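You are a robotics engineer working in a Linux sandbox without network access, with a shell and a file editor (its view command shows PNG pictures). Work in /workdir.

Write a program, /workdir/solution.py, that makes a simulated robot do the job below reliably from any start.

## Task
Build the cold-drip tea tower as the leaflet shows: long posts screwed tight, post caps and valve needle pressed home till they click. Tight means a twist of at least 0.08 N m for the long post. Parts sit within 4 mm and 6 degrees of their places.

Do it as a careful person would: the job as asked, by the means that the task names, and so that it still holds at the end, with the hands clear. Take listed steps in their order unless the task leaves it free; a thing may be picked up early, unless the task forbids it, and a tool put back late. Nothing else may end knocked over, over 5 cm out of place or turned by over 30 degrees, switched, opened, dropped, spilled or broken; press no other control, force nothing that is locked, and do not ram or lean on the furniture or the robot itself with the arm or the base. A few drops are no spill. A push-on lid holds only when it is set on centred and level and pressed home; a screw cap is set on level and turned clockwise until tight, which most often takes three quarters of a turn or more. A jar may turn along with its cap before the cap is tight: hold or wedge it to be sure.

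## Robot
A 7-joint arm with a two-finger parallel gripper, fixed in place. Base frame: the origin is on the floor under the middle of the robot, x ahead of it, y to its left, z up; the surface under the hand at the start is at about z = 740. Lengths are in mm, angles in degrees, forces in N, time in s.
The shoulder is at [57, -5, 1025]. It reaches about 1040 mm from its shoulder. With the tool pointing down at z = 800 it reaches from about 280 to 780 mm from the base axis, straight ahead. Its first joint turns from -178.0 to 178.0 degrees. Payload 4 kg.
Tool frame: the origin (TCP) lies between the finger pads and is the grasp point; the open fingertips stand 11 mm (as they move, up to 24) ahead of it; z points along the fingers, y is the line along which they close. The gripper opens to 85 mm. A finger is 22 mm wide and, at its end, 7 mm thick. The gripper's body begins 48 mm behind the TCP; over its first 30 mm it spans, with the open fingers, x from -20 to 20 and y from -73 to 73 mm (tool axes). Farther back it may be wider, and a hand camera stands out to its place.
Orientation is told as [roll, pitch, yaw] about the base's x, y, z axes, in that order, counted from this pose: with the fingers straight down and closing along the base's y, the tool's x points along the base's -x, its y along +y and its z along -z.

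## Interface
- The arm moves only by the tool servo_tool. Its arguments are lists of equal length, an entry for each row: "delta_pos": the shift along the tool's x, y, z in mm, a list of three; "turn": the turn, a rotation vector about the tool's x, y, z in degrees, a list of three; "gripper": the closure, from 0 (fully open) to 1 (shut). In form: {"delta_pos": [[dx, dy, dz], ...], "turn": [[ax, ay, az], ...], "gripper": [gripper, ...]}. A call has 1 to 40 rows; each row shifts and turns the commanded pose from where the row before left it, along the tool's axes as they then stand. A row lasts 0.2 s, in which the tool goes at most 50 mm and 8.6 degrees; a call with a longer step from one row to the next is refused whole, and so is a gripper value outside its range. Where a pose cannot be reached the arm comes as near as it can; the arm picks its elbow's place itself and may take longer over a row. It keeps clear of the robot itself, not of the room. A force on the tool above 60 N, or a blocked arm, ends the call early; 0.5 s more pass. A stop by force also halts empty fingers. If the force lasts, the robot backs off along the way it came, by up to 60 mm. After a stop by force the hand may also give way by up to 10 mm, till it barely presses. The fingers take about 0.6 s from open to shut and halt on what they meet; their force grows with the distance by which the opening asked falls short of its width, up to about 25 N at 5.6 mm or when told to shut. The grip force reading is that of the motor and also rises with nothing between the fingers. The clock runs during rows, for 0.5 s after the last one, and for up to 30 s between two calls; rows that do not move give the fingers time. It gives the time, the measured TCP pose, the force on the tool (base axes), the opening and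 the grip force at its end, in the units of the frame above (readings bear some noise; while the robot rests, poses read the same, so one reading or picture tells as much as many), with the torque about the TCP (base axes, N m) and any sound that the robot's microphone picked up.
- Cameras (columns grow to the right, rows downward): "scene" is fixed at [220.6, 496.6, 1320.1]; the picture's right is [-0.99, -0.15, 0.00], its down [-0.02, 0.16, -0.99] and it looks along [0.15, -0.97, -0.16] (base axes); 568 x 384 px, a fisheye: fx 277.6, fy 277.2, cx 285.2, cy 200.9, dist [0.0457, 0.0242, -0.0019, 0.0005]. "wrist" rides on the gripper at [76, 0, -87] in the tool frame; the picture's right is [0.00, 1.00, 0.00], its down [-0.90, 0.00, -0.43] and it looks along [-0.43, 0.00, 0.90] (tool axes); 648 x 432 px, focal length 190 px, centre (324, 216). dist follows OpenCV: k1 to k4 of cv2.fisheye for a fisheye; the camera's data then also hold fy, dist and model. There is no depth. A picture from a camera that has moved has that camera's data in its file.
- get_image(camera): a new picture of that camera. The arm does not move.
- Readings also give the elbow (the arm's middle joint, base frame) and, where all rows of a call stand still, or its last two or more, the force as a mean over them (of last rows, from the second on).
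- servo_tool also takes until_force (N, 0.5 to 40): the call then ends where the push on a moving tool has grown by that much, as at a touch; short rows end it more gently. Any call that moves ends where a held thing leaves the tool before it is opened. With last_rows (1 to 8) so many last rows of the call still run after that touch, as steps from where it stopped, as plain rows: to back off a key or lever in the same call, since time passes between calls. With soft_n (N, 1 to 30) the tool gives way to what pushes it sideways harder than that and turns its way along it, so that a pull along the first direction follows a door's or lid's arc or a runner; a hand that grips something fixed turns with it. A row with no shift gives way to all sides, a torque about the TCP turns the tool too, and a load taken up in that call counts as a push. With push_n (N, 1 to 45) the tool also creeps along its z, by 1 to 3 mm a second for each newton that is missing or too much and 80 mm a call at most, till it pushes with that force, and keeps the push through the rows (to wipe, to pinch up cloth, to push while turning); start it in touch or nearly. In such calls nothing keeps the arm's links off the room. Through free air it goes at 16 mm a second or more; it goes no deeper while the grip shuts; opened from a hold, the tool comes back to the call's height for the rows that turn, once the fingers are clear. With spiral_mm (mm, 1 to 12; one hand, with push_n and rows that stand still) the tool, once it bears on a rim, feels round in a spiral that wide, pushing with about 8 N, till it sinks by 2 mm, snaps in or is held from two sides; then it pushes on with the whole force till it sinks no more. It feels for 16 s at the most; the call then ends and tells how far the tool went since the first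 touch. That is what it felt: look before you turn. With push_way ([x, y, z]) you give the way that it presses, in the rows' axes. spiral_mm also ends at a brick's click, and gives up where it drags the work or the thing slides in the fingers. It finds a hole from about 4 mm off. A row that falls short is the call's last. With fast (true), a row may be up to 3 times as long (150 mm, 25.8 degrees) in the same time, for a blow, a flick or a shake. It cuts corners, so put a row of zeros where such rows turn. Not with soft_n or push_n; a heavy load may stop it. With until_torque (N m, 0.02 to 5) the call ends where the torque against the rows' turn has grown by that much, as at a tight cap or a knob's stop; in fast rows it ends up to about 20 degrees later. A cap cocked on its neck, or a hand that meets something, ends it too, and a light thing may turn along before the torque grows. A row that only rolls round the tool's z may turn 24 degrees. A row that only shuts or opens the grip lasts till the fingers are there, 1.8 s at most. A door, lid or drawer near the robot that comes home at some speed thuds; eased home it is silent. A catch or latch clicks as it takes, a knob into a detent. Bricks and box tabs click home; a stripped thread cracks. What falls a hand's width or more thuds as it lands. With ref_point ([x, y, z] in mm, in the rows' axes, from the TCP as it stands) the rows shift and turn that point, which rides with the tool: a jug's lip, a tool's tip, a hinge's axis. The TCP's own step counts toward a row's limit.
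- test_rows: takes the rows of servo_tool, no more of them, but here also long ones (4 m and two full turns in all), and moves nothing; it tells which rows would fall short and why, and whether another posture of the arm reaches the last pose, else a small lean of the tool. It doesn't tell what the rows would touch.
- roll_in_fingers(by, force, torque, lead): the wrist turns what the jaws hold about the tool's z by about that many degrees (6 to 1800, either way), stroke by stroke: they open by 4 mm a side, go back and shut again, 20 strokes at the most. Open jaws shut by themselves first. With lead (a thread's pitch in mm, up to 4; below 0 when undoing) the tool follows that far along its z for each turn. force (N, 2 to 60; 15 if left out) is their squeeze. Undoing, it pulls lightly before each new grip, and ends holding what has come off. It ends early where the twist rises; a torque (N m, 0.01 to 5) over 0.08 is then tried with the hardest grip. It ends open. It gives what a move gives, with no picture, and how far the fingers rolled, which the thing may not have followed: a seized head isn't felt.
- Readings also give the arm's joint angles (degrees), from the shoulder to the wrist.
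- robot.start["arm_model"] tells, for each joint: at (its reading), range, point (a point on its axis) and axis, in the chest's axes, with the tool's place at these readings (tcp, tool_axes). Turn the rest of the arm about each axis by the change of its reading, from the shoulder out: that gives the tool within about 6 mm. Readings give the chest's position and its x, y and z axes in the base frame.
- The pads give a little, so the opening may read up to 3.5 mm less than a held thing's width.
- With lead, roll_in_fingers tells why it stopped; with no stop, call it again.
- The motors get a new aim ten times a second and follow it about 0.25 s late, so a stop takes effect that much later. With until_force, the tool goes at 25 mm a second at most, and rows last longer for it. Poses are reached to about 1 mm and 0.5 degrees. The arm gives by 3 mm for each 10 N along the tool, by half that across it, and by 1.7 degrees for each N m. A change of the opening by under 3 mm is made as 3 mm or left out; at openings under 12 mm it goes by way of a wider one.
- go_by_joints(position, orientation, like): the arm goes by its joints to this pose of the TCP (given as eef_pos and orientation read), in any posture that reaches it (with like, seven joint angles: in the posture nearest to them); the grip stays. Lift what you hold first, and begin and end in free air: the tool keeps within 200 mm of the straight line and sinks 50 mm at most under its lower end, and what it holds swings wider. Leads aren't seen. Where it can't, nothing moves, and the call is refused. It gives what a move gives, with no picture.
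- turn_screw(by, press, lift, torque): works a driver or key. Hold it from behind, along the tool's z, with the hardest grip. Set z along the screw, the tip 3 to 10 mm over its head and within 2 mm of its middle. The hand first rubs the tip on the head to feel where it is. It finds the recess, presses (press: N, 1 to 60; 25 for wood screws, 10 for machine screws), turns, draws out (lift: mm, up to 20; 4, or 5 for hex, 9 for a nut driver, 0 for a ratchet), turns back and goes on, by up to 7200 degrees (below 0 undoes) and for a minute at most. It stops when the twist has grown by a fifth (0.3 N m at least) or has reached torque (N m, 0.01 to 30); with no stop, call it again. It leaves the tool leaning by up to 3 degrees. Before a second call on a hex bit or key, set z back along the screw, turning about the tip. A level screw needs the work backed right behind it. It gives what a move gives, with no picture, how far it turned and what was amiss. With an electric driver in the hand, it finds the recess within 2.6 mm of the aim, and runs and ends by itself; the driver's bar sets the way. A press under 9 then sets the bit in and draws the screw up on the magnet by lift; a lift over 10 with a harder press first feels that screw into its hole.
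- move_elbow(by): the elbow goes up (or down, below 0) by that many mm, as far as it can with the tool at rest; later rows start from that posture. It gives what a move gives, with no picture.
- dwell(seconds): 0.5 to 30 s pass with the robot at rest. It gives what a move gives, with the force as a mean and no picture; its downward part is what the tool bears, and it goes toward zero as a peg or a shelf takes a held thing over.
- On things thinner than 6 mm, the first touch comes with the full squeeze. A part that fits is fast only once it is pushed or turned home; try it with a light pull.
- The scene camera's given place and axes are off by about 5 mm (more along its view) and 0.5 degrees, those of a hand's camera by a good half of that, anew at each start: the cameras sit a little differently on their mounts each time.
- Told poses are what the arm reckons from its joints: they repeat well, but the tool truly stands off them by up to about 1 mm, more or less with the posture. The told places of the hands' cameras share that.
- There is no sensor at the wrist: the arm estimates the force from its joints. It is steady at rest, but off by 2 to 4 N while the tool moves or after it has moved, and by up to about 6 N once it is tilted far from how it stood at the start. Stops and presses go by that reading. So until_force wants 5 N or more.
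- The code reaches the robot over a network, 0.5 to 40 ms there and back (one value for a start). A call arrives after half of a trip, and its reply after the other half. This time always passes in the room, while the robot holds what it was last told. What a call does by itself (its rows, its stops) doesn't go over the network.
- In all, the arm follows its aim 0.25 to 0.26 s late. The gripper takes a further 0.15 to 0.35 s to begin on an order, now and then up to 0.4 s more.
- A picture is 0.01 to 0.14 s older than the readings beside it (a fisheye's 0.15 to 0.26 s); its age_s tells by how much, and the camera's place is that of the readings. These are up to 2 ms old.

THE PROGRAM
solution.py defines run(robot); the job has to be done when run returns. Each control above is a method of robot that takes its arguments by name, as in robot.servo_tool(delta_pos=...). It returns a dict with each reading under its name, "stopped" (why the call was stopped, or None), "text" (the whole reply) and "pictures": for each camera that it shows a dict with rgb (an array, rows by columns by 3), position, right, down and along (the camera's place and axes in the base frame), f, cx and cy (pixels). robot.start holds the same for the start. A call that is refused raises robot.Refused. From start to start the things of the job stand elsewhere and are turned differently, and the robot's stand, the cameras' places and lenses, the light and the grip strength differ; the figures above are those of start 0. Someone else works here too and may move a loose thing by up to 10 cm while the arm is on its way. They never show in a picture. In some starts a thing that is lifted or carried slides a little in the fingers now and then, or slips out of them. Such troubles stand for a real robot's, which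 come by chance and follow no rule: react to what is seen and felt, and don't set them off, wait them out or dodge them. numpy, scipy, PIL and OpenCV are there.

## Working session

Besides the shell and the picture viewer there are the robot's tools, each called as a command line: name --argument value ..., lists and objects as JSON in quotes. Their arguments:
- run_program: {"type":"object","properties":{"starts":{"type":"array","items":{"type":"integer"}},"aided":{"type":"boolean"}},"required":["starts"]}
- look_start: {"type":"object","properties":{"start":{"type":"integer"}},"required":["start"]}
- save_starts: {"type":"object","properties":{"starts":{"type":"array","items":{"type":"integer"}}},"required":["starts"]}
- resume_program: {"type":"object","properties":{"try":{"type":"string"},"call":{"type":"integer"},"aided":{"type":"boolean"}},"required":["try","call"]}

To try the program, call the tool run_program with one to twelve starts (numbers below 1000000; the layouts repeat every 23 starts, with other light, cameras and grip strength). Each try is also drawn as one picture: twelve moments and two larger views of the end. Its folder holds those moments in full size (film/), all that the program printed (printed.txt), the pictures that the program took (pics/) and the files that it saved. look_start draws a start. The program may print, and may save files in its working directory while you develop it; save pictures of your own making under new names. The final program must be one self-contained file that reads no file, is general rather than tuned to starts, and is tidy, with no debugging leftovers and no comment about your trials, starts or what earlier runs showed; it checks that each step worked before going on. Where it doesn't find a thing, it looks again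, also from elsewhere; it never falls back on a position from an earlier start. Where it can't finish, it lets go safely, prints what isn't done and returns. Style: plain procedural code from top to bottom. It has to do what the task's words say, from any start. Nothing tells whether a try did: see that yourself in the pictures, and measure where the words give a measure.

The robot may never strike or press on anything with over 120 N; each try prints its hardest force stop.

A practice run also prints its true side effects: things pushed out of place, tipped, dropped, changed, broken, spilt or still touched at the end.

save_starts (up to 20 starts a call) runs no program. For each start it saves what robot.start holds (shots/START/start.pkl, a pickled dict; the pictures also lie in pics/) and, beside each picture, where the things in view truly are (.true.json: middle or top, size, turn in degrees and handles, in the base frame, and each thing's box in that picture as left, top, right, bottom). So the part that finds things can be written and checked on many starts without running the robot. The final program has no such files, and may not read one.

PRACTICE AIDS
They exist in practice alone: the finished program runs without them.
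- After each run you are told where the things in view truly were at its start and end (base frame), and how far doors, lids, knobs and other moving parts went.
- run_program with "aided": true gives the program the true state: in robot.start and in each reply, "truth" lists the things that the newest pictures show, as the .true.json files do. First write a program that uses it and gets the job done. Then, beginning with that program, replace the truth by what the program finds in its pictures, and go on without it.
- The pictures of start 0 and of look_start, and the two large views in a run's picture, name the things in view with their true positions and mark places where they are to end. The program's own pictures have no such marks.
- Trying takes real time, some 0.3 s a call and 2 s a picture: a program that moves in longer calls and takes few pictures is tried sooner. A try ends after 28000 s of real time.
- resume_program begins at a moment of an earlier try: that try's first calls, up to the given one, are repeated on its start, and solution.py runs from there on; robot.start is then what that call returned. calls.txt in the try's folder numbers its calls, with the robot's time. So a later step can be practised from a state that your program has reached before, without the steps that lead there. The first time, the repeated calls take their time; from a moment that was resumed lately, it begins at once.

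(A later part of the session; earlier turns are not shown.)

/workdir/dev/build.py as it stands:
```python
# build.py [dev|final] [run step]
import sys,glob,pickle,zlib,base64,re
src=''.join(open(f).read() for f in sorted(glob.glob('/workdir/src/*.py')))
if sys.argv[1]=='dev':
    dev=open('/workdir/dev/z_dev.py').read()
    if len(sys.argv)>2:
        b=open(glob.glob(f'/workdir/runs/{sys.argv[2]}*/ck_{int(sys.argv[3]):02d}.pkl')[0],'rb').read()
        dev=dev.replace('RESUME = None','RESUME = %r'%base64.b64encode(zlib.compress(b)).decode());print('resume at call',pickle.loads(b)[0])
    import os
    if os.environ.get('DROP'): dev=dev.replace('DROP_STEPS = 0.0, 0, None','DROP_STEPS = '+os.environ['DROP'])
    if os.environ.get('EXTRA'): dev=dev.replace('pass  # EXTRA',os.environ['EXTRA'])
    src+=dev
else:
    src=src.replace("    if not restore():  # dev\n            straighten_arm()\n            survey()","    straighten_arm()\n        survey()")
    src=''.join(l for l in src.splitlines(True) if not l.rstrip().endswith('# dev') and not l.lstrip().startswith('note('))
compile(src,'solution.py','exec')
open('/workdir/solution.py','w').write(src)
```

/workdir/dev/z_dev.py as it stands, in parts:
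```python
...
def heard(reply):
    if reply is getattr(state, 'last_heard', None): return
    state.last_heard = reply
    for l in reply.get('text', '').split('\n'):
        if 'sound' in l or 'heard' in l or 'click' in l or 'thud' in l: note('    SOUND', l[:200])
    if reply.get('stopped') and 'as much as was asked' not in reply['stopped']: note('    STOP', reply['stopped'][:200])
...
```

run_program --starts '[217,187,188,189,190,191,192,193,194,195]' --aided true

```text
start 217: the program ran to its end; ended at 1122 s after 562 calls; force stops 0; side effects: none; picture: runs/071_start217/film.png
truly, at the start (base frame, mm): tower base middle [614.0, 30.0, 757.0], turned -90.0 degrees; short post middle [537.0, 400.0, 791.0], turned 98.0 degrees; short post middle [586.0, 408.0, 791.0], turned 98.0 degrees; short post middle [636.0, 415.0, 791.0], turned 98.0 degrees; shelf ring middle [512.0, 245.0, 747.0], turned 114.0 degrees; shelf ring middle [726.0, 235.0, 747.0], turned 175.0 degrees; glass carafe middle [863.0, -92.0, 779.0], turned 36.0 degrees; carafe funnel middle [578.0, -461.0, 748.0], turned -51.0 degrees; short leaf glass middle [466.0, -312.0, 776.0], turned -179.0 degrees; tall water glass middle [835.0, -258.0, 787.0], turned 2.0 degrees; stemmed leaf filter middle [621.0, -134.0, 777.0], turned 1.0 degrees; drip spreader middle [559.0, -275.0, 748.0], turned 95.0 degrees; ice grid middle [492.0, -442.0, 773.0], turned 75.0 degrees; wooden lid middle [458.0, -160.0, 748.0], turned 146.0 degrees; long post middle [530.0, 448.0, 827.0], turned 98.0 degrees; post cap middle [781.0, 4.0, 750.0], turned 64.0 degrees
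truly, at the end (base frame, mm): tower base middle [614.0, 30.0, 757.0], turned -90.0 degrees; short post middle [582.0, 87.0, 959.0], turned 98.0 degrees; shelf ring middle [615.0, 30.0, 987.0], turned 150.0 degrees; shelf ring middle [614.0, 30.0, 906.0], turned -90.0 degrees; glass carafe middle [615.0, 29.0, 803.0], turned 103.0 degrees; short leaf glass middle [615.0, 30.0, 894.0], turned -139.0 degrees; tall water glass middle [615.0, 31.0, 1003.0], turned 26.0 degrees; ice grid middle [616.0, 30.0, 1031.0], turned 125.0 degrees; wooden lid middle [615.0, 31.0, 1052.0], turned 170.0 degrees; long post middle [581.0, -27.0, 845.0], turned 48.0 degrees; post cap middle [681.0, 30.0, 1005.0], turned 34.0 degrees; long post middle [581.0, 87.0, 845.0], turned 101.0 degrees; post cap middle [582.0, 87.0, 1005.0], turned -112.0 degrees; long post middle [680.0, 30.0, 845.0], turned 58.0 degrees; post cap middle [581.0, -27.0, 1005.0], turned 156.0 degrees; copper valve needle middle [616.0, 31.0, 1019.0], turned 57.0 degrees
END done 20 cpu 56 time 1121.7 MB 358

start 187: the program ran to its end; ended at 1079 s after 541 calls; force stops 0; side effects: none; picture: runs/071_start187/film.png
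truly, at the start (base frame, mm): tower base middle [581.0, -85.0, 757.0], turned -92.0 degrees; short post middle [456.0, 308.0, 791.0], turned 103.0 degrees; short post middle [505.0, 319.0, 791.0], turned 103.0 degrees; short post middle [554.0, 331.0, 791.0], turned 103.0 degrees; shelf ring middle [443.0, 134.0, 747.0], turned 111.0 degrees; shelf ring middle [638.0, 156.0, 747.0], turned 164.0 degrees; glass carafe middle [485.0, -257.0, 779.0], turned 8.0 degrees; carafe funnel middle [383.0, -40.0, 748.0], turned 131.0 degrees; short leaf glass middle [688.0, -249.0, 776.0], turned -61.0 degrees; tall water glass middle [692.0, -571.0, 787.0], turned -22.0 degrees; stemmed leaf filter middle [526.0, -499.0, 777.0], turned 129.0 degrees; drip spreader middle [376.0, -302.0, 748.0], turned -25.0 degrees; ice grid middle [806.0, -227.0, 773.0], turned -99.0 degrees; wooden lid middle [474.0, -416.0, 748.0], turned 77.0 degrees; long post middle [445.0, 354.0, 827.0], turned 103.0 degrees; post cap middle [391.0, -170.0, 750.0], turned 43.0 degrees
truly, at the end (base frame, mm): tower base middle [581.0, -86.0, 757.0], turned -92.0 degrees; short post middle [550.0, -27.0, 959.0], turned 66.0 degrees; shelf ring middle [582.0, -86.0, 987.0], turned 148.0 degrees; shelf ring middle [581.0, -86.0, 906.0], turned 148.0 degrees; glass carafe middle [581.0, -86.0, 803.0], turned -24.0 degrees; tall water glass middle [583.0, -86.0, 1003.0], turned 25.0 degrees; ice grid middle [583.0, -86.0, 1031.0], turned -90.0 degrees; wooden lid middle [583.0, -87.0, 1052.0], turned 115.0 degrees; long post middle [647.0, -88.0, 845.0], turned 55.0 degrees; post cap middle [550.0, -27.0, 1005.0], turned 110.0 degrees; long post middle [546.0, -142.0, 845.0], turned 54.0 degrees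; post cap middle [546.0, -142.0, 1005.0], turned 13.0 degrees; long post middle [550.0, -27.0, 845.0], turned 68.0 degrees; post cap middle [647.0, -88.0, 1005.0], turned 179.0 degrees; copper valve needle middle [583.0, -86.0, 1019.0], turned 58.0 degrees
END done 20 cpu 54 time 1079.3 MB 354

start 188: the program ran to its end; ended at 1130 s after 556 calls; force stops 0; side effects: none; picture: runs/071_start188/film.png
truly, at the start (base frame, mm): tower base middle [488.0, 11.0, 757.0], turned 103.0 degrees; short post middle [498.0, 390.0, 791.0], turned 97.0 degrees; short post middle [547.0, 396.0, 791.0], turned 97.0 degrees; short post middle [597.0, 401.0, 791.0], turned 97.0 degrees; shelf ring middle [399.0, 242.0, 747.0], turned 110.0 degrees; shelf ring middle [601.0, 242.0, 747.0], turned 161.0 degrees; glass carafe middle [553.0, -180.0, 779.0], turned 95.0 degrees; carafe funnel middle [790.0, -275.0, 748.0], turned -2.0 degrees; short leaf glass middle [529.0, -298.0, 767.0], turned -114.0 degrees; tall water glass middle [558.0, -448.0, 787.0], turned -8.0 degrees; stemmed leaf filter middle [323.0, -376.0, 777.0], turned -108.0 degrees; drip spreader middle [447.0, -297.0, 748.0], turned -107.0 degrees; ice grid middle [464.0, -157.0, 773.0], turned -96.0 degrees; wooden lid middle [367.0, -174.0, 748.0], turned 125.0 degrees; long post middle [492.0, 438.0, 827.0], turned 97.0 degrees; post cap middle [317.0, 70.0, 750.0], turned -14.0 degrees
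truly, at the end (base frame, mm): tower base middle [488.0, 11.0, 757.0], turned 103.0 degrees; short post middle [507.0, 74.0, 959.0], turned 75.0 degrees; short post middle [424.0, -4.0, 959.0], turned 70.0 degrees; shelf ring middle [489.0, 11.0, 987.0], turned 103.0 degrees; shelf ring middle [488.0, 10.0, 906.0], turned 103.0 degrees; glass carafe middle [488.0, 11.0, 803.0], turned 124.0 degrees; short leaf glass middle [488.0, 10.0, 894.0], turned -56.0 degrees; tall water glass middle [489.0, 11.0, 1003.0], turned 34.0 degrees; ice grid middle [489.0, 11.0, 1031.0], turned -83.0 degrees; wooden lid middle [489.0, 10.0, 1052.0], turned 167.0 degrees; long post middle [423.0, -4.0, 845.0], turned 73.0 degrees; post cap middle [507.0, 74.0, 1005.0], turned -68.0 degrees; post cap middle [533.0, -37.0, 1005.0], turned 67.0 degrees; long post middle [507.0, 74.0, 845.0], turned 100.0 degrees; post cap middle [424.0, -4.0, 1005.0], turned 143.0 degrees; copper valve needle middle [489.0, 10.0, 1019.0], turned 52.0 degrees
END done 20 cpu 59 time 1129.7 MB 398

start 189: the program ran to its end; ended at 1151 s after 560 calls; force stops 0; side effects: none; picture: runs/071_start189/film.png
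truly, at the start (base frame, mm): tower base middle [600.0, -22.0, 757.0], turned -88.0 degrees; short post middle [502.0, 361.0, 791.0], turned 85.0 degrees; short post middle [551.0, 356.0, 791.0], turned 85.0 degrees; short post middle [601.0, 351.0, 791.0], turned 85.0 degrees; shelf ring middle [503.0, 206.0, 747.0], turned 103.0 degrees; shelf ring middle [719.0, 208.0, 747.0], turned 161.0 degrees; glass carafe middle [841.0, -138.0, 779.0], turned 29.0 degrees; carafe funnel middle [604.0, -295.0, 748.0], turned -77.0 degrees; short leaf glass middle [563.0, -182.0, 776.0], turned -86.0 degrees; tall water glass middle [919.0, -256.0, 787.0], turned 125.0 degrees; stemmed leaf filter middle [435.0, -35.0, 777.0], turned 86.0 degrees; drip spreader middle [524.0, -295.0, 748.0], turned 83.0 degrees; ice grid middle [482.0, -422.0, 773.0], turned -69.0 degrees; wooden lid middle [423.0, -124.0, 748.0], turned -179.0 degrees; long post middle [506.0, 408.0, 827.0], turned 85.0 degrees; post cap middle [419.0, -192.0, 750.0], turned -122.0 degrees
truly, at the end (base frame, mm): tower base middle [600.0, -22.0, 757.0], turned -88.0 degrees; short post middle [569.0, -80.0, 959.0], turned 56.0 degrees; shelf ring middle [601.0, -22.0, 987.0], turned 152.0 degrees; shelf ring middle [600.0, -22.0, 906.0], turned -88.0 degrees; glass carafe middle [600.0, -22.0, 803.0], turned -114.0 degrees; tall water glass middle [600.0, -23.0, 1003.0], turned 156.0 degrees; ice grid middle [601.0, -23.0, 1031.0], turned -27.0 degrees; wooden lid middle [601.0, -23.0, 1052.0], turned -163.0 degrees; post cap middle [569.0, -80.0, 1005.0], turned -57.0 degrees; long post middle [569.0, -80.0, 845.0], turned 61.0 degrees; post cap middle [667.0, -20.0, 1005.0], turned -98.0 degrees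; post cap middle [566.0, 34.0, 1005.0], turned 14.0 degrees; copper valve needle middle [600.0, -23.0, 1019.0], turned 37.0 degrees
Trouble: the ring is not where it was
END done 20 cpu 66 time 1151.3 MB 355

start 190: the program ran to its end; ended at 1080 s after 530 calls; force stops 0; side effects: none; picture: runs/071_start190/film.png
truly, at the start (base frame, mm): tower base middle [464.0, -70.0, 757.0], turned -90.0 degrees; short post middle [505.0, 315.0, 791.0], turned 94.0 degrees; short post middle [555.0, 319.0, 791.0], turned 94.0 degrees; short post middle [605.0, 322.0, 791.0], turned 94.0 degrees; shelf ring middle [350.0, 147.0, 747.0], turned 106.0 degrees; shelf ring middle [526.0, 189.0, 747.0], turned 177.0 degrees; glass carafe middle [612.0, -251.0, 779.0], turned 0.0 degrees; carafe funnel middle [303.0, -108.0, 748.0], turned -12.0 degrees; short leaf glass middle [736.0, -321.0, 776.0], turned 70.0 degrees; tall water glass middle [409.0, -590.0, 787.0], turned -141.0 degrees; stemmed leaf filter middle [331.0, -198.0, 777.0], turned -5.0 degrees; drip spreader middle [532.0, -570.0, 748.0], turned 46.0 degrees; ice grid middle [295.0, -327.0, 773.0], turned 141.0 degrees; wooden lid middle [322.0, -428.0, 748.0], turned -112.0 degrees; long post middle [502.0, 363.0, 827.0], turned 94.0 degrees; post cap middle [592.0, -141.0, 750.0], turned -4.0 degrees
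truly, at the end (base frame, mm): tower base middle [464.0, -70.0, 757.0], turned -90.0 degrees; short post middle [431.0, -127.0, 959.0], turned 49.0 degrees; shelf ring middle [464.0, -69.0, 987.0], turned 30.0 degrees; shelf ring middle [464.0, -70.0, 906.0], turned 150.0 degrees; glass carafe middle [464.0, -70.0, 803.0], turned -35.0 degrees; tall water glass middle [463.0, -69.0, 1003.0], turned -131.0 degrees; ice grid middle [464.0, -69.0, 1031.0], turned -174.0 degrees; wooden lid middle [463.0, -69.0, 1052.0], turned -61.0 degrees; post cap middle [431.0, -127.0, 1005.0], turned -5.0 degrees; post cap middle [431.0, -13.0, 1005.0], turned 69.0 degrees; long post middle [431.0, -127.0, 845.0], turned 31.0 degrees; post cap middle [531.0, -70.0, 1005.0], turned 61.0 degrees; copper valve needle middle [463.0, -69.0, 1019.0], turned 42.0 degrees
END done 20 cpu 53 time 1079.6 MB 362

start 191: the program ran to its end; ended at 1088 s after 541 calls; force stops 0; side effects: none; picture: runs/071_start191/film.png
truly, at the start (base frame, mm): tower base middle [451.0, -78.0, 757.0], turned -91.0 degrees; short post middle [525.0, 294.0, 791.0], turned 97.0 degrees; short post middle [574.0, 300.0, 791.0], turned 97.0 degrees; short post middle [624.0, 305.0, 791.0], turned 97.0 degrees; shelf ring middle [349.0, 142.0, 747.0], turned 110.0 degrees; shelf ring middle [541.0, 142.0, 747.0], turned 160.0 degrees; glass carafe middle [659.0, -156.0, 779.0], turned 95.0 degrees; carafe funnel middle [441.0, -521.0, 748.0], turned 5.0 degrees; short leaf glass middle [676.0, -270.0, 776.0], turned -131.0 degrees; tall water glass middle [287.0, -198.0, 787.0], turned 67.0 degrees; stemmed leaf filter middle [385.0, -226.0, 777.0], turned -125.0 degrees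; drip spreader middle [511.0, -248.0, 748.0], turned -57.0 degrees; ice grid middle [452.0, -438.0, 773.0], turned 167.0 degrees; wooden lid middle [303.0, -441.0, 748.0], turned 4.0 degrees; long post middle [519.0, 342.0, 827.0], turned 97.0 degrees; post cap middle [383.0, -297.0, 750.0], turned -41.0 degrees
truly, at the end (base frame, mm): tower base middle [451.0, -78.0, 757.0], turned -91.0 degrees; short post middle [417.0, -135.0, 959.0], turned 47.0 degrees; shelf ring middle [451.0, -78.0, 906.0], turned 29.0 degrees; shelf ring middle [450.0, -79.0, 987.0], turned 149.0 degrees; glass carafe middle [451.0, -79.0, 803.0], turned 49.0 degrees; tall water glass middle [450.0, -79.0, 1003.0], turned 95.0 degrees; ice grid middle [450.0, -79.0, 1031.0], turned -154.0 degrees; wooden lid middle [451.0, -79.0, 1052.0], turned 54.0 degrees; long post middle [517.0, -79.0, 845.0], turned 52.0 degrees; post cap middle [417.0, -135.0, 1005.0], turned -37.0 degrees; long post middle [417.0, -135.0, 845.0], turned 61.0 degrees; post cap middle [419.0, -21.0, 1005.0], turned -34.0 degrees; post cap middle [517.0, -80.0, 1005.0], turned -101.0 degrees; copper valve needle middle [450.0, -79.0, 1019.0], turned 52.0 degrees
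END done 20 cpu 49 time 1088.3 MB 360

start 192: the program ran to its end; ended at 1123 s after 565 calls; force stops 0; side effects: none; picture: runs/071_start192/film.png
truly, at the start (base frame, mm): tower base middle [464.0, 80.0, 757.0], turned -90.0 degrees; short post middle [451.0, 440.0, 791.0], turned 99.0 degrees; short post middle [501.0, 448.0, 791.0], turned 99.0 degrees; short post middle [550.0, 456.0, 791.0], turned 99.0 degrees; shelf ring middle [349.0, 292.0, 747.0], turned 110.0 degrees; shelf ring middle [541.0, 292.0, 747.0], turned 160.0 degrees; glass carafe middle [619.0, 82.0, 779.0], turned -94.0 degrees; carafe funnel middle [496.0, -61.0, 748.0], turned 163.0 degrees; short leaf glass middle [437.0, -238.0, 767.0], turned -53.0 degrees; tall water glass middle [706.0, -164.0, 787.0], turned 154.0 degrees; stemmed leaf filter middle [341.0, -232.0, 777.0], turned 72.0 degrees; drip spreader middle [287.0, -145.0, 748.0], turned -129.0 degrees; ice grid middle [456.0, -396.0, 773.0], turned -63.0 degrees; wooden lid middle [645.0, -64.0, 748.0], turned 58.0 degrees; long post middle [444.0, 488.0, 827.0], turned 99.0 degrees; post cap middle [305.0, 136.0, 750.0], turned 31.0 degrees
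truly, at the end (base frame, mm): tower base middle [464.0, 80.0, 757.0], turned -90.0 degrees; short post middle [530.0, 80.0, 959.0], turned 63.0 degrees; short post middle [431.0, 137.0, 959.0], turned 88.0 degrees; shelf ring middle [464.0, 80.0, 987.0], turned 150.0 degrees; shelf ring middle [464.0, 80.0, 906.0], turned 150.0 degrees; glass carafe middle [463.0, 80.0, 803.0], turned -44.0 degrees; carafe funnel middle [463.0, 79.0, 843.0], turned -75.0 degrees; short leaf glass middle [463.0, 78.0, 894.0], turned -150.0 degrees; tall water glass middle [464.0, 79.0, 1003.0], turned 180.0 degrees; drip spreader middle [464.0, 79.0, 932.0], turned -85.0 degrees; ice grid middle [464.0, 79.0, 1031.0], turned -8.0 degrees; wooden lid middle [463.0, 79.0, 1052.0], turned 73.0 degrees; long post middle [530.0, 80.0, 845.0], turned 57.0 degrees; post cap middle [431.0, 137.0, 1005.0], turned -23.0 degrees; post cap middle [530.0, 80.0, 1005.0], turned -63.0 degrees; long post middle [431.0, 137.0, 845.0], turned 94.0 degrees
END done 20 cpu 63 time 1123.4 MB 384

start 193: the program ran to its end; ended at 1247 s after 629 calls; force stops 0; side effects: none; picture: runs/071_start193/film.png
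truly, at the start (base frame, mm): tower base middle [464.0, 80.0, 757.0], turned -90.0 degrees; short post middle [487.0, 459.0, 791.0], turned 108.0 degrees; short post middle [535.0, 474.0, 791.0], turned 108.0 degrees; short post middle [583.0, 490.0, 791.0], turned 108.0 degrees; shelf ring middle [349.0, 292.0, 747.0], turned 110.0 degrees; shelf ring middle [577.0, 308.0, 747.0], turned 168.0 degrees; glass carafe middle [647.0, 7.0, 779.0], turned 173.0 degrees; carafe funnel middle [628.0, 120.0, 748.0], turned -133.0 degrees; short leaf glass middle [524.0, -352.0, 766.0], turned -178.0 degrees; tall water glass middle [748.0, -151.0, 787.0], turned 62.0 degrees; stemmed leaf filter middle [319.0, 80.0, 777.0], turned -161.0 degrees; drip spreader middle [433.0, -82.0, 748.0], turned 142.0 degrees; ice grid middle [654.0, -84.0, 773.0], turned -65.0 degrees; wooden lid middle [448.0, -453.0, 748.0], turned -145.0 degrees; long post middle [473.0, 505.0, 827.0], turned 108.0 degrees; post cap middle [262.0, -130.0, 750.0], turned -26.0 degrees
truly, at the end (base frame, mm): tower base middle [464.0, 80.0, 757.0], turned -90.0 degrees; short post middle [432.0, 138.0, 959.0], turned 88.0 degrees; shelf ring middle [464.0, 81.0, 987.0], turned 150.0 degrees; shelf ring middle [464.0, 81.0, 906.0], turned 150.0 degrees; glass carafe middle [464.0, 81.0, 803.0], turned -127.0 degrees; tall water glass middle [463.0, 81.0, 1003.0], turned 82.0 degrees; ice grid middle [463.0, 81.0, 1031.0], turned -45.0 degrees; wooden lid middle [463.0, 81.0, 1052.0], turned 170.0 degrees; long post middle [431.0, 138.0, 845.0], turned 89.0 degrees; post cap middle [431.0, 24.0, 1005.0], turned 17.0 degrees; post cap middle [530.0, 80.0, 1005.0], turned -52.0 degrees; long post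 middle [530.0, 80.0, 845.0], turned 75.0 degrees; post cap middle [432.0, 138.0, 1005.0], turned 77.0 degrees; copper valve needle middle [463.0, 81.0, 1019.0], turned 67.0 degrees
Trouble: the cap is not where it was
END done 20 cpu 64 time 1246.5 MB 356

start 194: the program ran to its end; ended at 1138 s after 577 calls; force stops 0; side effects: none; picture: runs/071_start194/film.png
truly, at the start (base frame, mm): tower base middle [614.0, 30.0, 757.0], turned -90.0 degrees; short post middle [537.0, 400.0, 791.0], turned 98.0 degrees; short post middle [586.0, 408.0, 791.0], turned 98.0 degrees; short post middle [636.0, 415.0, 791.0], turned 98.0 degrees; shelf ring middle [512.0, 245.0, 747.0], turned 114.0 degrees; shelf ring middle [726.0, 235.0, 747.0], turned 175.0 degrees; glass carafe middle [863.0, -92.0, 779.0], turned 36.0 degrees; carafe funnel middle [578.0, -461.0, 748.0], turned -51.0 degrees; short leaf glass middle [466.0, -312.0, 776.0], turned -179.0 degrees; tall water glass middle [835.0, -258.0, 787.0], turned 2.0 degrees; stemmed leaf filter middle [621.0, -134.0, 777.0], turned 1.0 degrees; drip spreader middle [559.0, -275.0, 748.0], turned 95.0 degrees; ice grid middle [492.0, -442.0, 773.0], turned 75.0 degrees; wooden lid middle [458.0, -160.0, 748.0], turned 146.0 degrees; long post middle [530.0, 448.0, 827.0], turned 98.0 degrees; post cap middle [781.0, 4.0, 750.0], turned 64.0 degrees
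truly, at the end (base frame, mm): tower base middle [614.0, 30.0, 757.0], turned -90.0 degrees; short post middle [680.0, 31.0, 959.0], turned 68.0 degrees; short post middle [581.0, 88.0, 959.0], turned 78.0 degrees; shelf ring middle [615.0, 30.0, 906.0], turned 150.0 degrees; shelf ring middle [614.0, 31.0, 987.0], turned -90.0 degrees; glass carafe middle [615.0, 31.0, 803.0], turned 101.0 degrees; carafe funnel middle [614.0, 31.0, 843.0], turned -11.0 degrees; short leaf glass middle [616.0, 31.0, 894.0], turned -140.0 degrees; tall water glass middle [613.0, 32.0, 1003.0], turned 26.0 degrees; drip spreader middle [616.0, 32.0, 932.0], turned 131.0 degrees; ice grid middle [614.0, 32.0, 1031.0], turned 140.0 degrees; wooden lid middle [614.0, 32.0, 1052.0], turned 171.0 degrees; long post middle [581.0, -27.0, 845.0], turned 48.0 degrees; post cap middle [680.0, 31.0, 1005.0], turned 34.0 degrees; long post middle [581.0, 88.0, 845.0], turned 102.0 degrees; post cap middle [581.0, 88.0, 1005.0], turned -112.0 degrees
END done 20 cpu 57 time 1138.1 MB 357

start 195: the program ran to its end; ended at 1133 s after 577 calls; force stops 0; side effects: none; picture: runs/071_start195/film.png
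truly, at the start (base frame, mm): tower base middle [433.0, 70.0, 757.0], turned -84.0 degrees; short post middle [456.0, 471.0, 791.0], turned 77.0 degrees; short post middle [505.0, 460.0, 791.0], turned 77.0 degrees; short post middle [553.0, 448.0, 791.0], turned 77.0 degrees; shelf ring middle [349.0, 292.0, 747.0], turned 110.0 degrees; shelf ring middle [572.0, 292.0, 747.0], turned -165.0 degrees; glass carafe middle [508.0, -99.0, 779.0], turned -102.0 degrees; carafe funnel middle [407.0, -165.0, 748.0], turned -39.0 degrees; short leaf glass middle [663.0, 49.0, 776.0], turned -9.0 degrees; tall water glass middle [311.0, -167.0, 787.0], turned 94.0 degrees; stemmed leaf filter middle [687.0, -200.0, 777.0], turned -6.0 degrees; drip spreader middle [545.0, -434.0, 748.0], turned -146.0 degrees; ice grid middle [353.0, -373.0, 773.0], turned -44.0 degrees; wooden lid middle [272.0, -28.0, 748.0], turned -131.0 degrees; long post middle [467.0, 518.0, 827.0], turned 77.0 degrees; post cap middle [730.0, -12.0, 750.0], turned -14.0 degrees
truly, at the end (base frame, mm): tower base middle [433.0, 70.0, 757.0], turned -84.0 degrees; short post middle [395.0, 123.0, 959.0], turned 88.0 degrees; short post middle [499.0, 77.0, 959.0], turned 65.0 degrees; shelf ring middle [433.0, 70.0, 906.0], turned 156.0 degrees; shelf ring middle [433.0, 70.0, 987.0], turned 156.0 degrees; glass carafe middle [433.0, 69.0, 803.0], turned -30.0 degrees; short leaf glass middle [433.0, 69.0, 894.0], turned -4.0 degrees; tall water glass middle [433.0, 70.0, 1003.0], turned 140.0 degrees; ice grid middle [433.0, 70.0, 1031.0], turned 17.0 degrees; wooden lid middle [433.0, 69.0, 1052.0], turned -93.0 degrees; long post middle [395.0, 123.0, 845.0], turned 96.0 degrees; post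 cap middle [407.0, 10.0, 1005.0], turned -14.0 degrees; post cap middle [395.0, 123.0, 1005.0], turned 111.0 degrees; long post middle [499.0, 76.0, 845.0], turned 45.0 degrees; post cap middle [499.0, 77.0, 1005.0], turned -151.0 degrees; copper valve needle middle [433.0, 70.0, 1019.0], turned 31.0 degrees
Trouble: the short post slipped out of the fingers
END done 20 cpu 56 time 1133.1 MB 363
```

```bash
cd /workdir; sed -n '/STEP 16/,/STEP 17/p' runs/071_start217/log.txt | grep -E "held|SLID|short|seated" | cut -c1-150; for f in runs/071_*/log.txt runs/066_*/log.txt; do awk -v f=$f '/STEP/{s=$4" "$5} /short /&&!/STEP/&&!/PRINT/&&!/found/&&!/guess/{if($3<-4||$3>7)print f, s, $3}' $f; done; for f in runs/071_*/log.txt; do echo $f torque $(grep -c "roll.*torque asked" $f) snaps $(grep -c "SOUND heard.*snap" $f); done; grep -h "roll.*torque asked" runs/071_start187/log.txt | head -1 | cut -c1-420
```

```text
[470]   held [ 0.52 -0.57  0.86 -0.11  0.48  0.  ] 0.42 free [-0.36  0.19  8.25 -0.22 -0.32 -0.  ] 0.5
[470]     SLID
[472]   held [ 0.01  0.08  0.03 -0.09  0.04 -0.  ] 0.49 free [-0.01  0.05  0.1  -0.12  0.03 -0.  ] 0.49
[478]     short -7.66 [0.62 0.77] [-0.3, -0.1, 0.4] [0.01, -0.01, 0.14]
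[482]   seated [0.3  0.31] 0.52 off seat [0.82 1.08]
runs/071_start191/log.txt  [('short
runs/071_start194/log.txt short post 10.04
runs/071_start217/log.txt water glass -7.66
runs/066_start182/log.txt short post 10.32
runs/066_start183/log.txt needle  9.37
runs/066_start184/log.txt needle  9.75
runs/066_start186/log.txt  [('short
runs/071_start187/log.txt torque 3 snaps 4
runs/071_start188/log.txt torque 3 snaps 4
runs/071_start189/log.txt torque 3 snaps 4
runs/071_start190/log.txt torque 3 snaps 4
runs/071_start191/log.txt torque 3 snaps 4
runs/071_start192/log.txt torque 3 snaps 4
runs/071_start193/log.txt torque 3 snaps 4
runs/071_start194/log.txt torque 3 snaps 4
runs/071_start195/log.txt torque 3 snaps 4
runs/071_start217/log.txt torque 3 snaps 4
[62]   roll [550.2, -26.0, 890.1] the twist at the wrist rose to the torque asked for ['chest axes: [[1.0, 0.0, 0.0], [0.0, 1.0, 0.0], [0.0, 0.0, 1.0]]', 'fingers rolled: 144.0', 'strokes: 3', 'stopped: the twist at the wrist rose to the torque asked for']
```

```bash
cd /workdir && python dev/build.py final && python dev/lint.py solution.py; cp solution.py final_v2.py; md5sum solution.py final_v1.py final_v2.py; wc -l solution.py; diff final_v1.py final_v2.py
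```

```text
2310 lines; longest [120, 120, 120, 120, 120] over 130: 0
['def bring_into_open(part):', '    return any(bring_into_open(thing) for thing in sorted(loose, key=lambda thing: distance_to(thing, points).min()))', '    elif not any(put_ready(part, step, obstacles_but(part)) or bring_into_open(part) or push_free(part)']
ad7389ff4ca06981908528b80ad9285d  solution.py
46fa3b0aefe776a85ecb9943c57cded4  final_v1.py
ad7389ff4ca06981908528b80ad9285d  final_v2.py
2310 solution.py
1714c1714,1715
<     state.held, state.in_hand = part, nudged(way.hold, step, pads)
---
>     state.held = part
>     state.in_hand = state.as_taken = nudged(way.hold, step, pads)
1871c1872
<     if short < -4:  # the part sits higher in the fingers than it seemed
---
>     if short < -4:  # the part sits higher in the fingers than it seemed, maybe just as it was taken
1872a1874,1875
>         if abs((state.tool @ state.as_taken - seat)[2, 3]) < 2:
>             return 0.0
```

```bash
cd /workdir && grep -n -i -E "truth|debug|open\(|pickle|start [0-9]|trial|run [0-9]|savez|imwrite|\.save\(" solution.py | head -20; grep -n "print(" solution.py; sed -n 1,60p solution.py
```

```text
2101:def bring_into_open(part):
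2110:    return any(bring_into_open(thing) for thing in sorted(loose, key=lambda thing: distance_to(thing, points).min()))
2179:    elif not any(put_ready(part, step, obstacles_but(part)) or bring_into_open(part) or push_free(part)
768:        print('Trouble:', refusal)
2277:            print('Trouble:', trouble)
2298:            print('Trouble:', trouble)
2308:        print('Stopped:', trouble)
2309:        print('Not done:', ', '.join(step.name for step in STEPS[state.done:]))
"""Builds the cold-drip tea tower in the order of its leaflet.

Every part is known as a stack of round segments. The program finds the parts by colour and
outline in the wrist camera's pictures, measures each held part and its seat in the same picture,
lowers it under a force guard and looks at the result. Lengths are in mm, angles in degrees.
A pose is a 4 x 4 matrix; a part's origin is the middle of its foot and its z is its axis.
"""
import itertools
from functools import cache
from types import SimpleNamespace

import cv2
import numpy as np
from scipy.spatial.transform import Rotation

TABLE = 740.0
RACK_FLOOR, RACK_TOP, HOLDER_FLOOR = TABLE + 6, TABLE + 30, TABLE + 8
UP = np.array([0.0, 0.0, 1.0])
POST_CIRCLE = 66.0
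POST_PLACES = [(POST_CIRCLE * np.cos(a), POST_CIRCLE * np.sin(a)) for a in np.radians([90, 210, 330])]


def segment(z0, z1, r0, r1=None, bore=0.0, at=(0.0, 0.0)):
    """A round piece from height z0 (radius r0) to z1 (radius r1); without a radius it is a hole."""
    return SimpleNamespace(z0=z0, z1=z1, r0=r0, r1=r0 if r1 is None else r1, bore=bore, at=np.array(at))


def post(shoulder, top):
    return [segment(0, shoulder, 7.94), segment(shoulder, top - 2.3, 3.95), segment(top - 2.3, top, 3.95, 2.5)]


def plug(spigot, radius, bore):
    return [segment(0, 7.2, spigot), segment(7.2, 15.9, radius), segment(15.9, 17, radius, radius - 1, bore)]


SHAPES = {
    'base': [segment(3, 23.3, 94.5), segment(24, 29, 43, bore=39.9), segment(24, 24, 0, bore=39.9)]
            + [segment(24, 34.7, 2.7, at=place) for place in POST_PLACES],
    'ring': [segment(0, 15, 80, bore=26), segment(0, 0, 0, bore=26)]
            + [segment(0, 15, 0, bore=4.4, at=place) for place in POST_PLACES],
    'long post': post(134, 162),
    'short post': post(66, 91),
    'needle': [segment(0, 4, 2.3, 3.95), segment(4, 116, 3.95), segment(116, 118, 3.95, 2.9)],
    'carafe': [segment(0, 31, 38), segment(31, 56, 38, 24), segment(56, 78, 24, bore=20.4)],
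    'leaf glass': [segment(0, 9.5, 6.8), segment(9.5, 54, 24.8), segment(54, 72, 29.7, bore=21.5)],
    'water glass': [segment(0, 9.5, 6.8), segment(9.5, 40, 24.8), segment(40, 94, 29.7, bore=26)],
    'funnel': [segment(0, 7.2, 19.4), segment(7.2, 16.7, 26.85), segment(7.7, 7.7, 0, bore=4.8)],
    'spreader': plug(20.5, 28.6, 8.8),
    'lid': plug(24.8, 30.05, 8.35),
    'filter': [segment(0, 4, 18.5, 20.7), segment(4, 72, 3.9), segment(72, 74, 3.9, 2.5)],
    'ice grid': [segment(0, 4, 23, 25.1), segment(4, 64.7, 7.4), segment(64.7, 66, 7.4, 6.5, bore=4.4)],
    'cap': [segment(0, 12, 9.5), segment(12, 15.5, 9.5, 8.6), segment(15.5, 18.5, 8.6, 6.4),
            segment(18.5, 20.5, 6.4, 3)],
}
SHAPES['base marks'] = SHAPES['base'][3:]
SHAPES['ring marks'] = [segment(15, 15, 0, bore=4.4, at=place) for place in POST_PLACES]
POSTS = ('long post', 'short post')
RACKED = (*POSTS, 'needle')
DISCS = ('funnel', 'spreader', 'lid')
SPOUTED = ('leaf glass', 'water glass')
```

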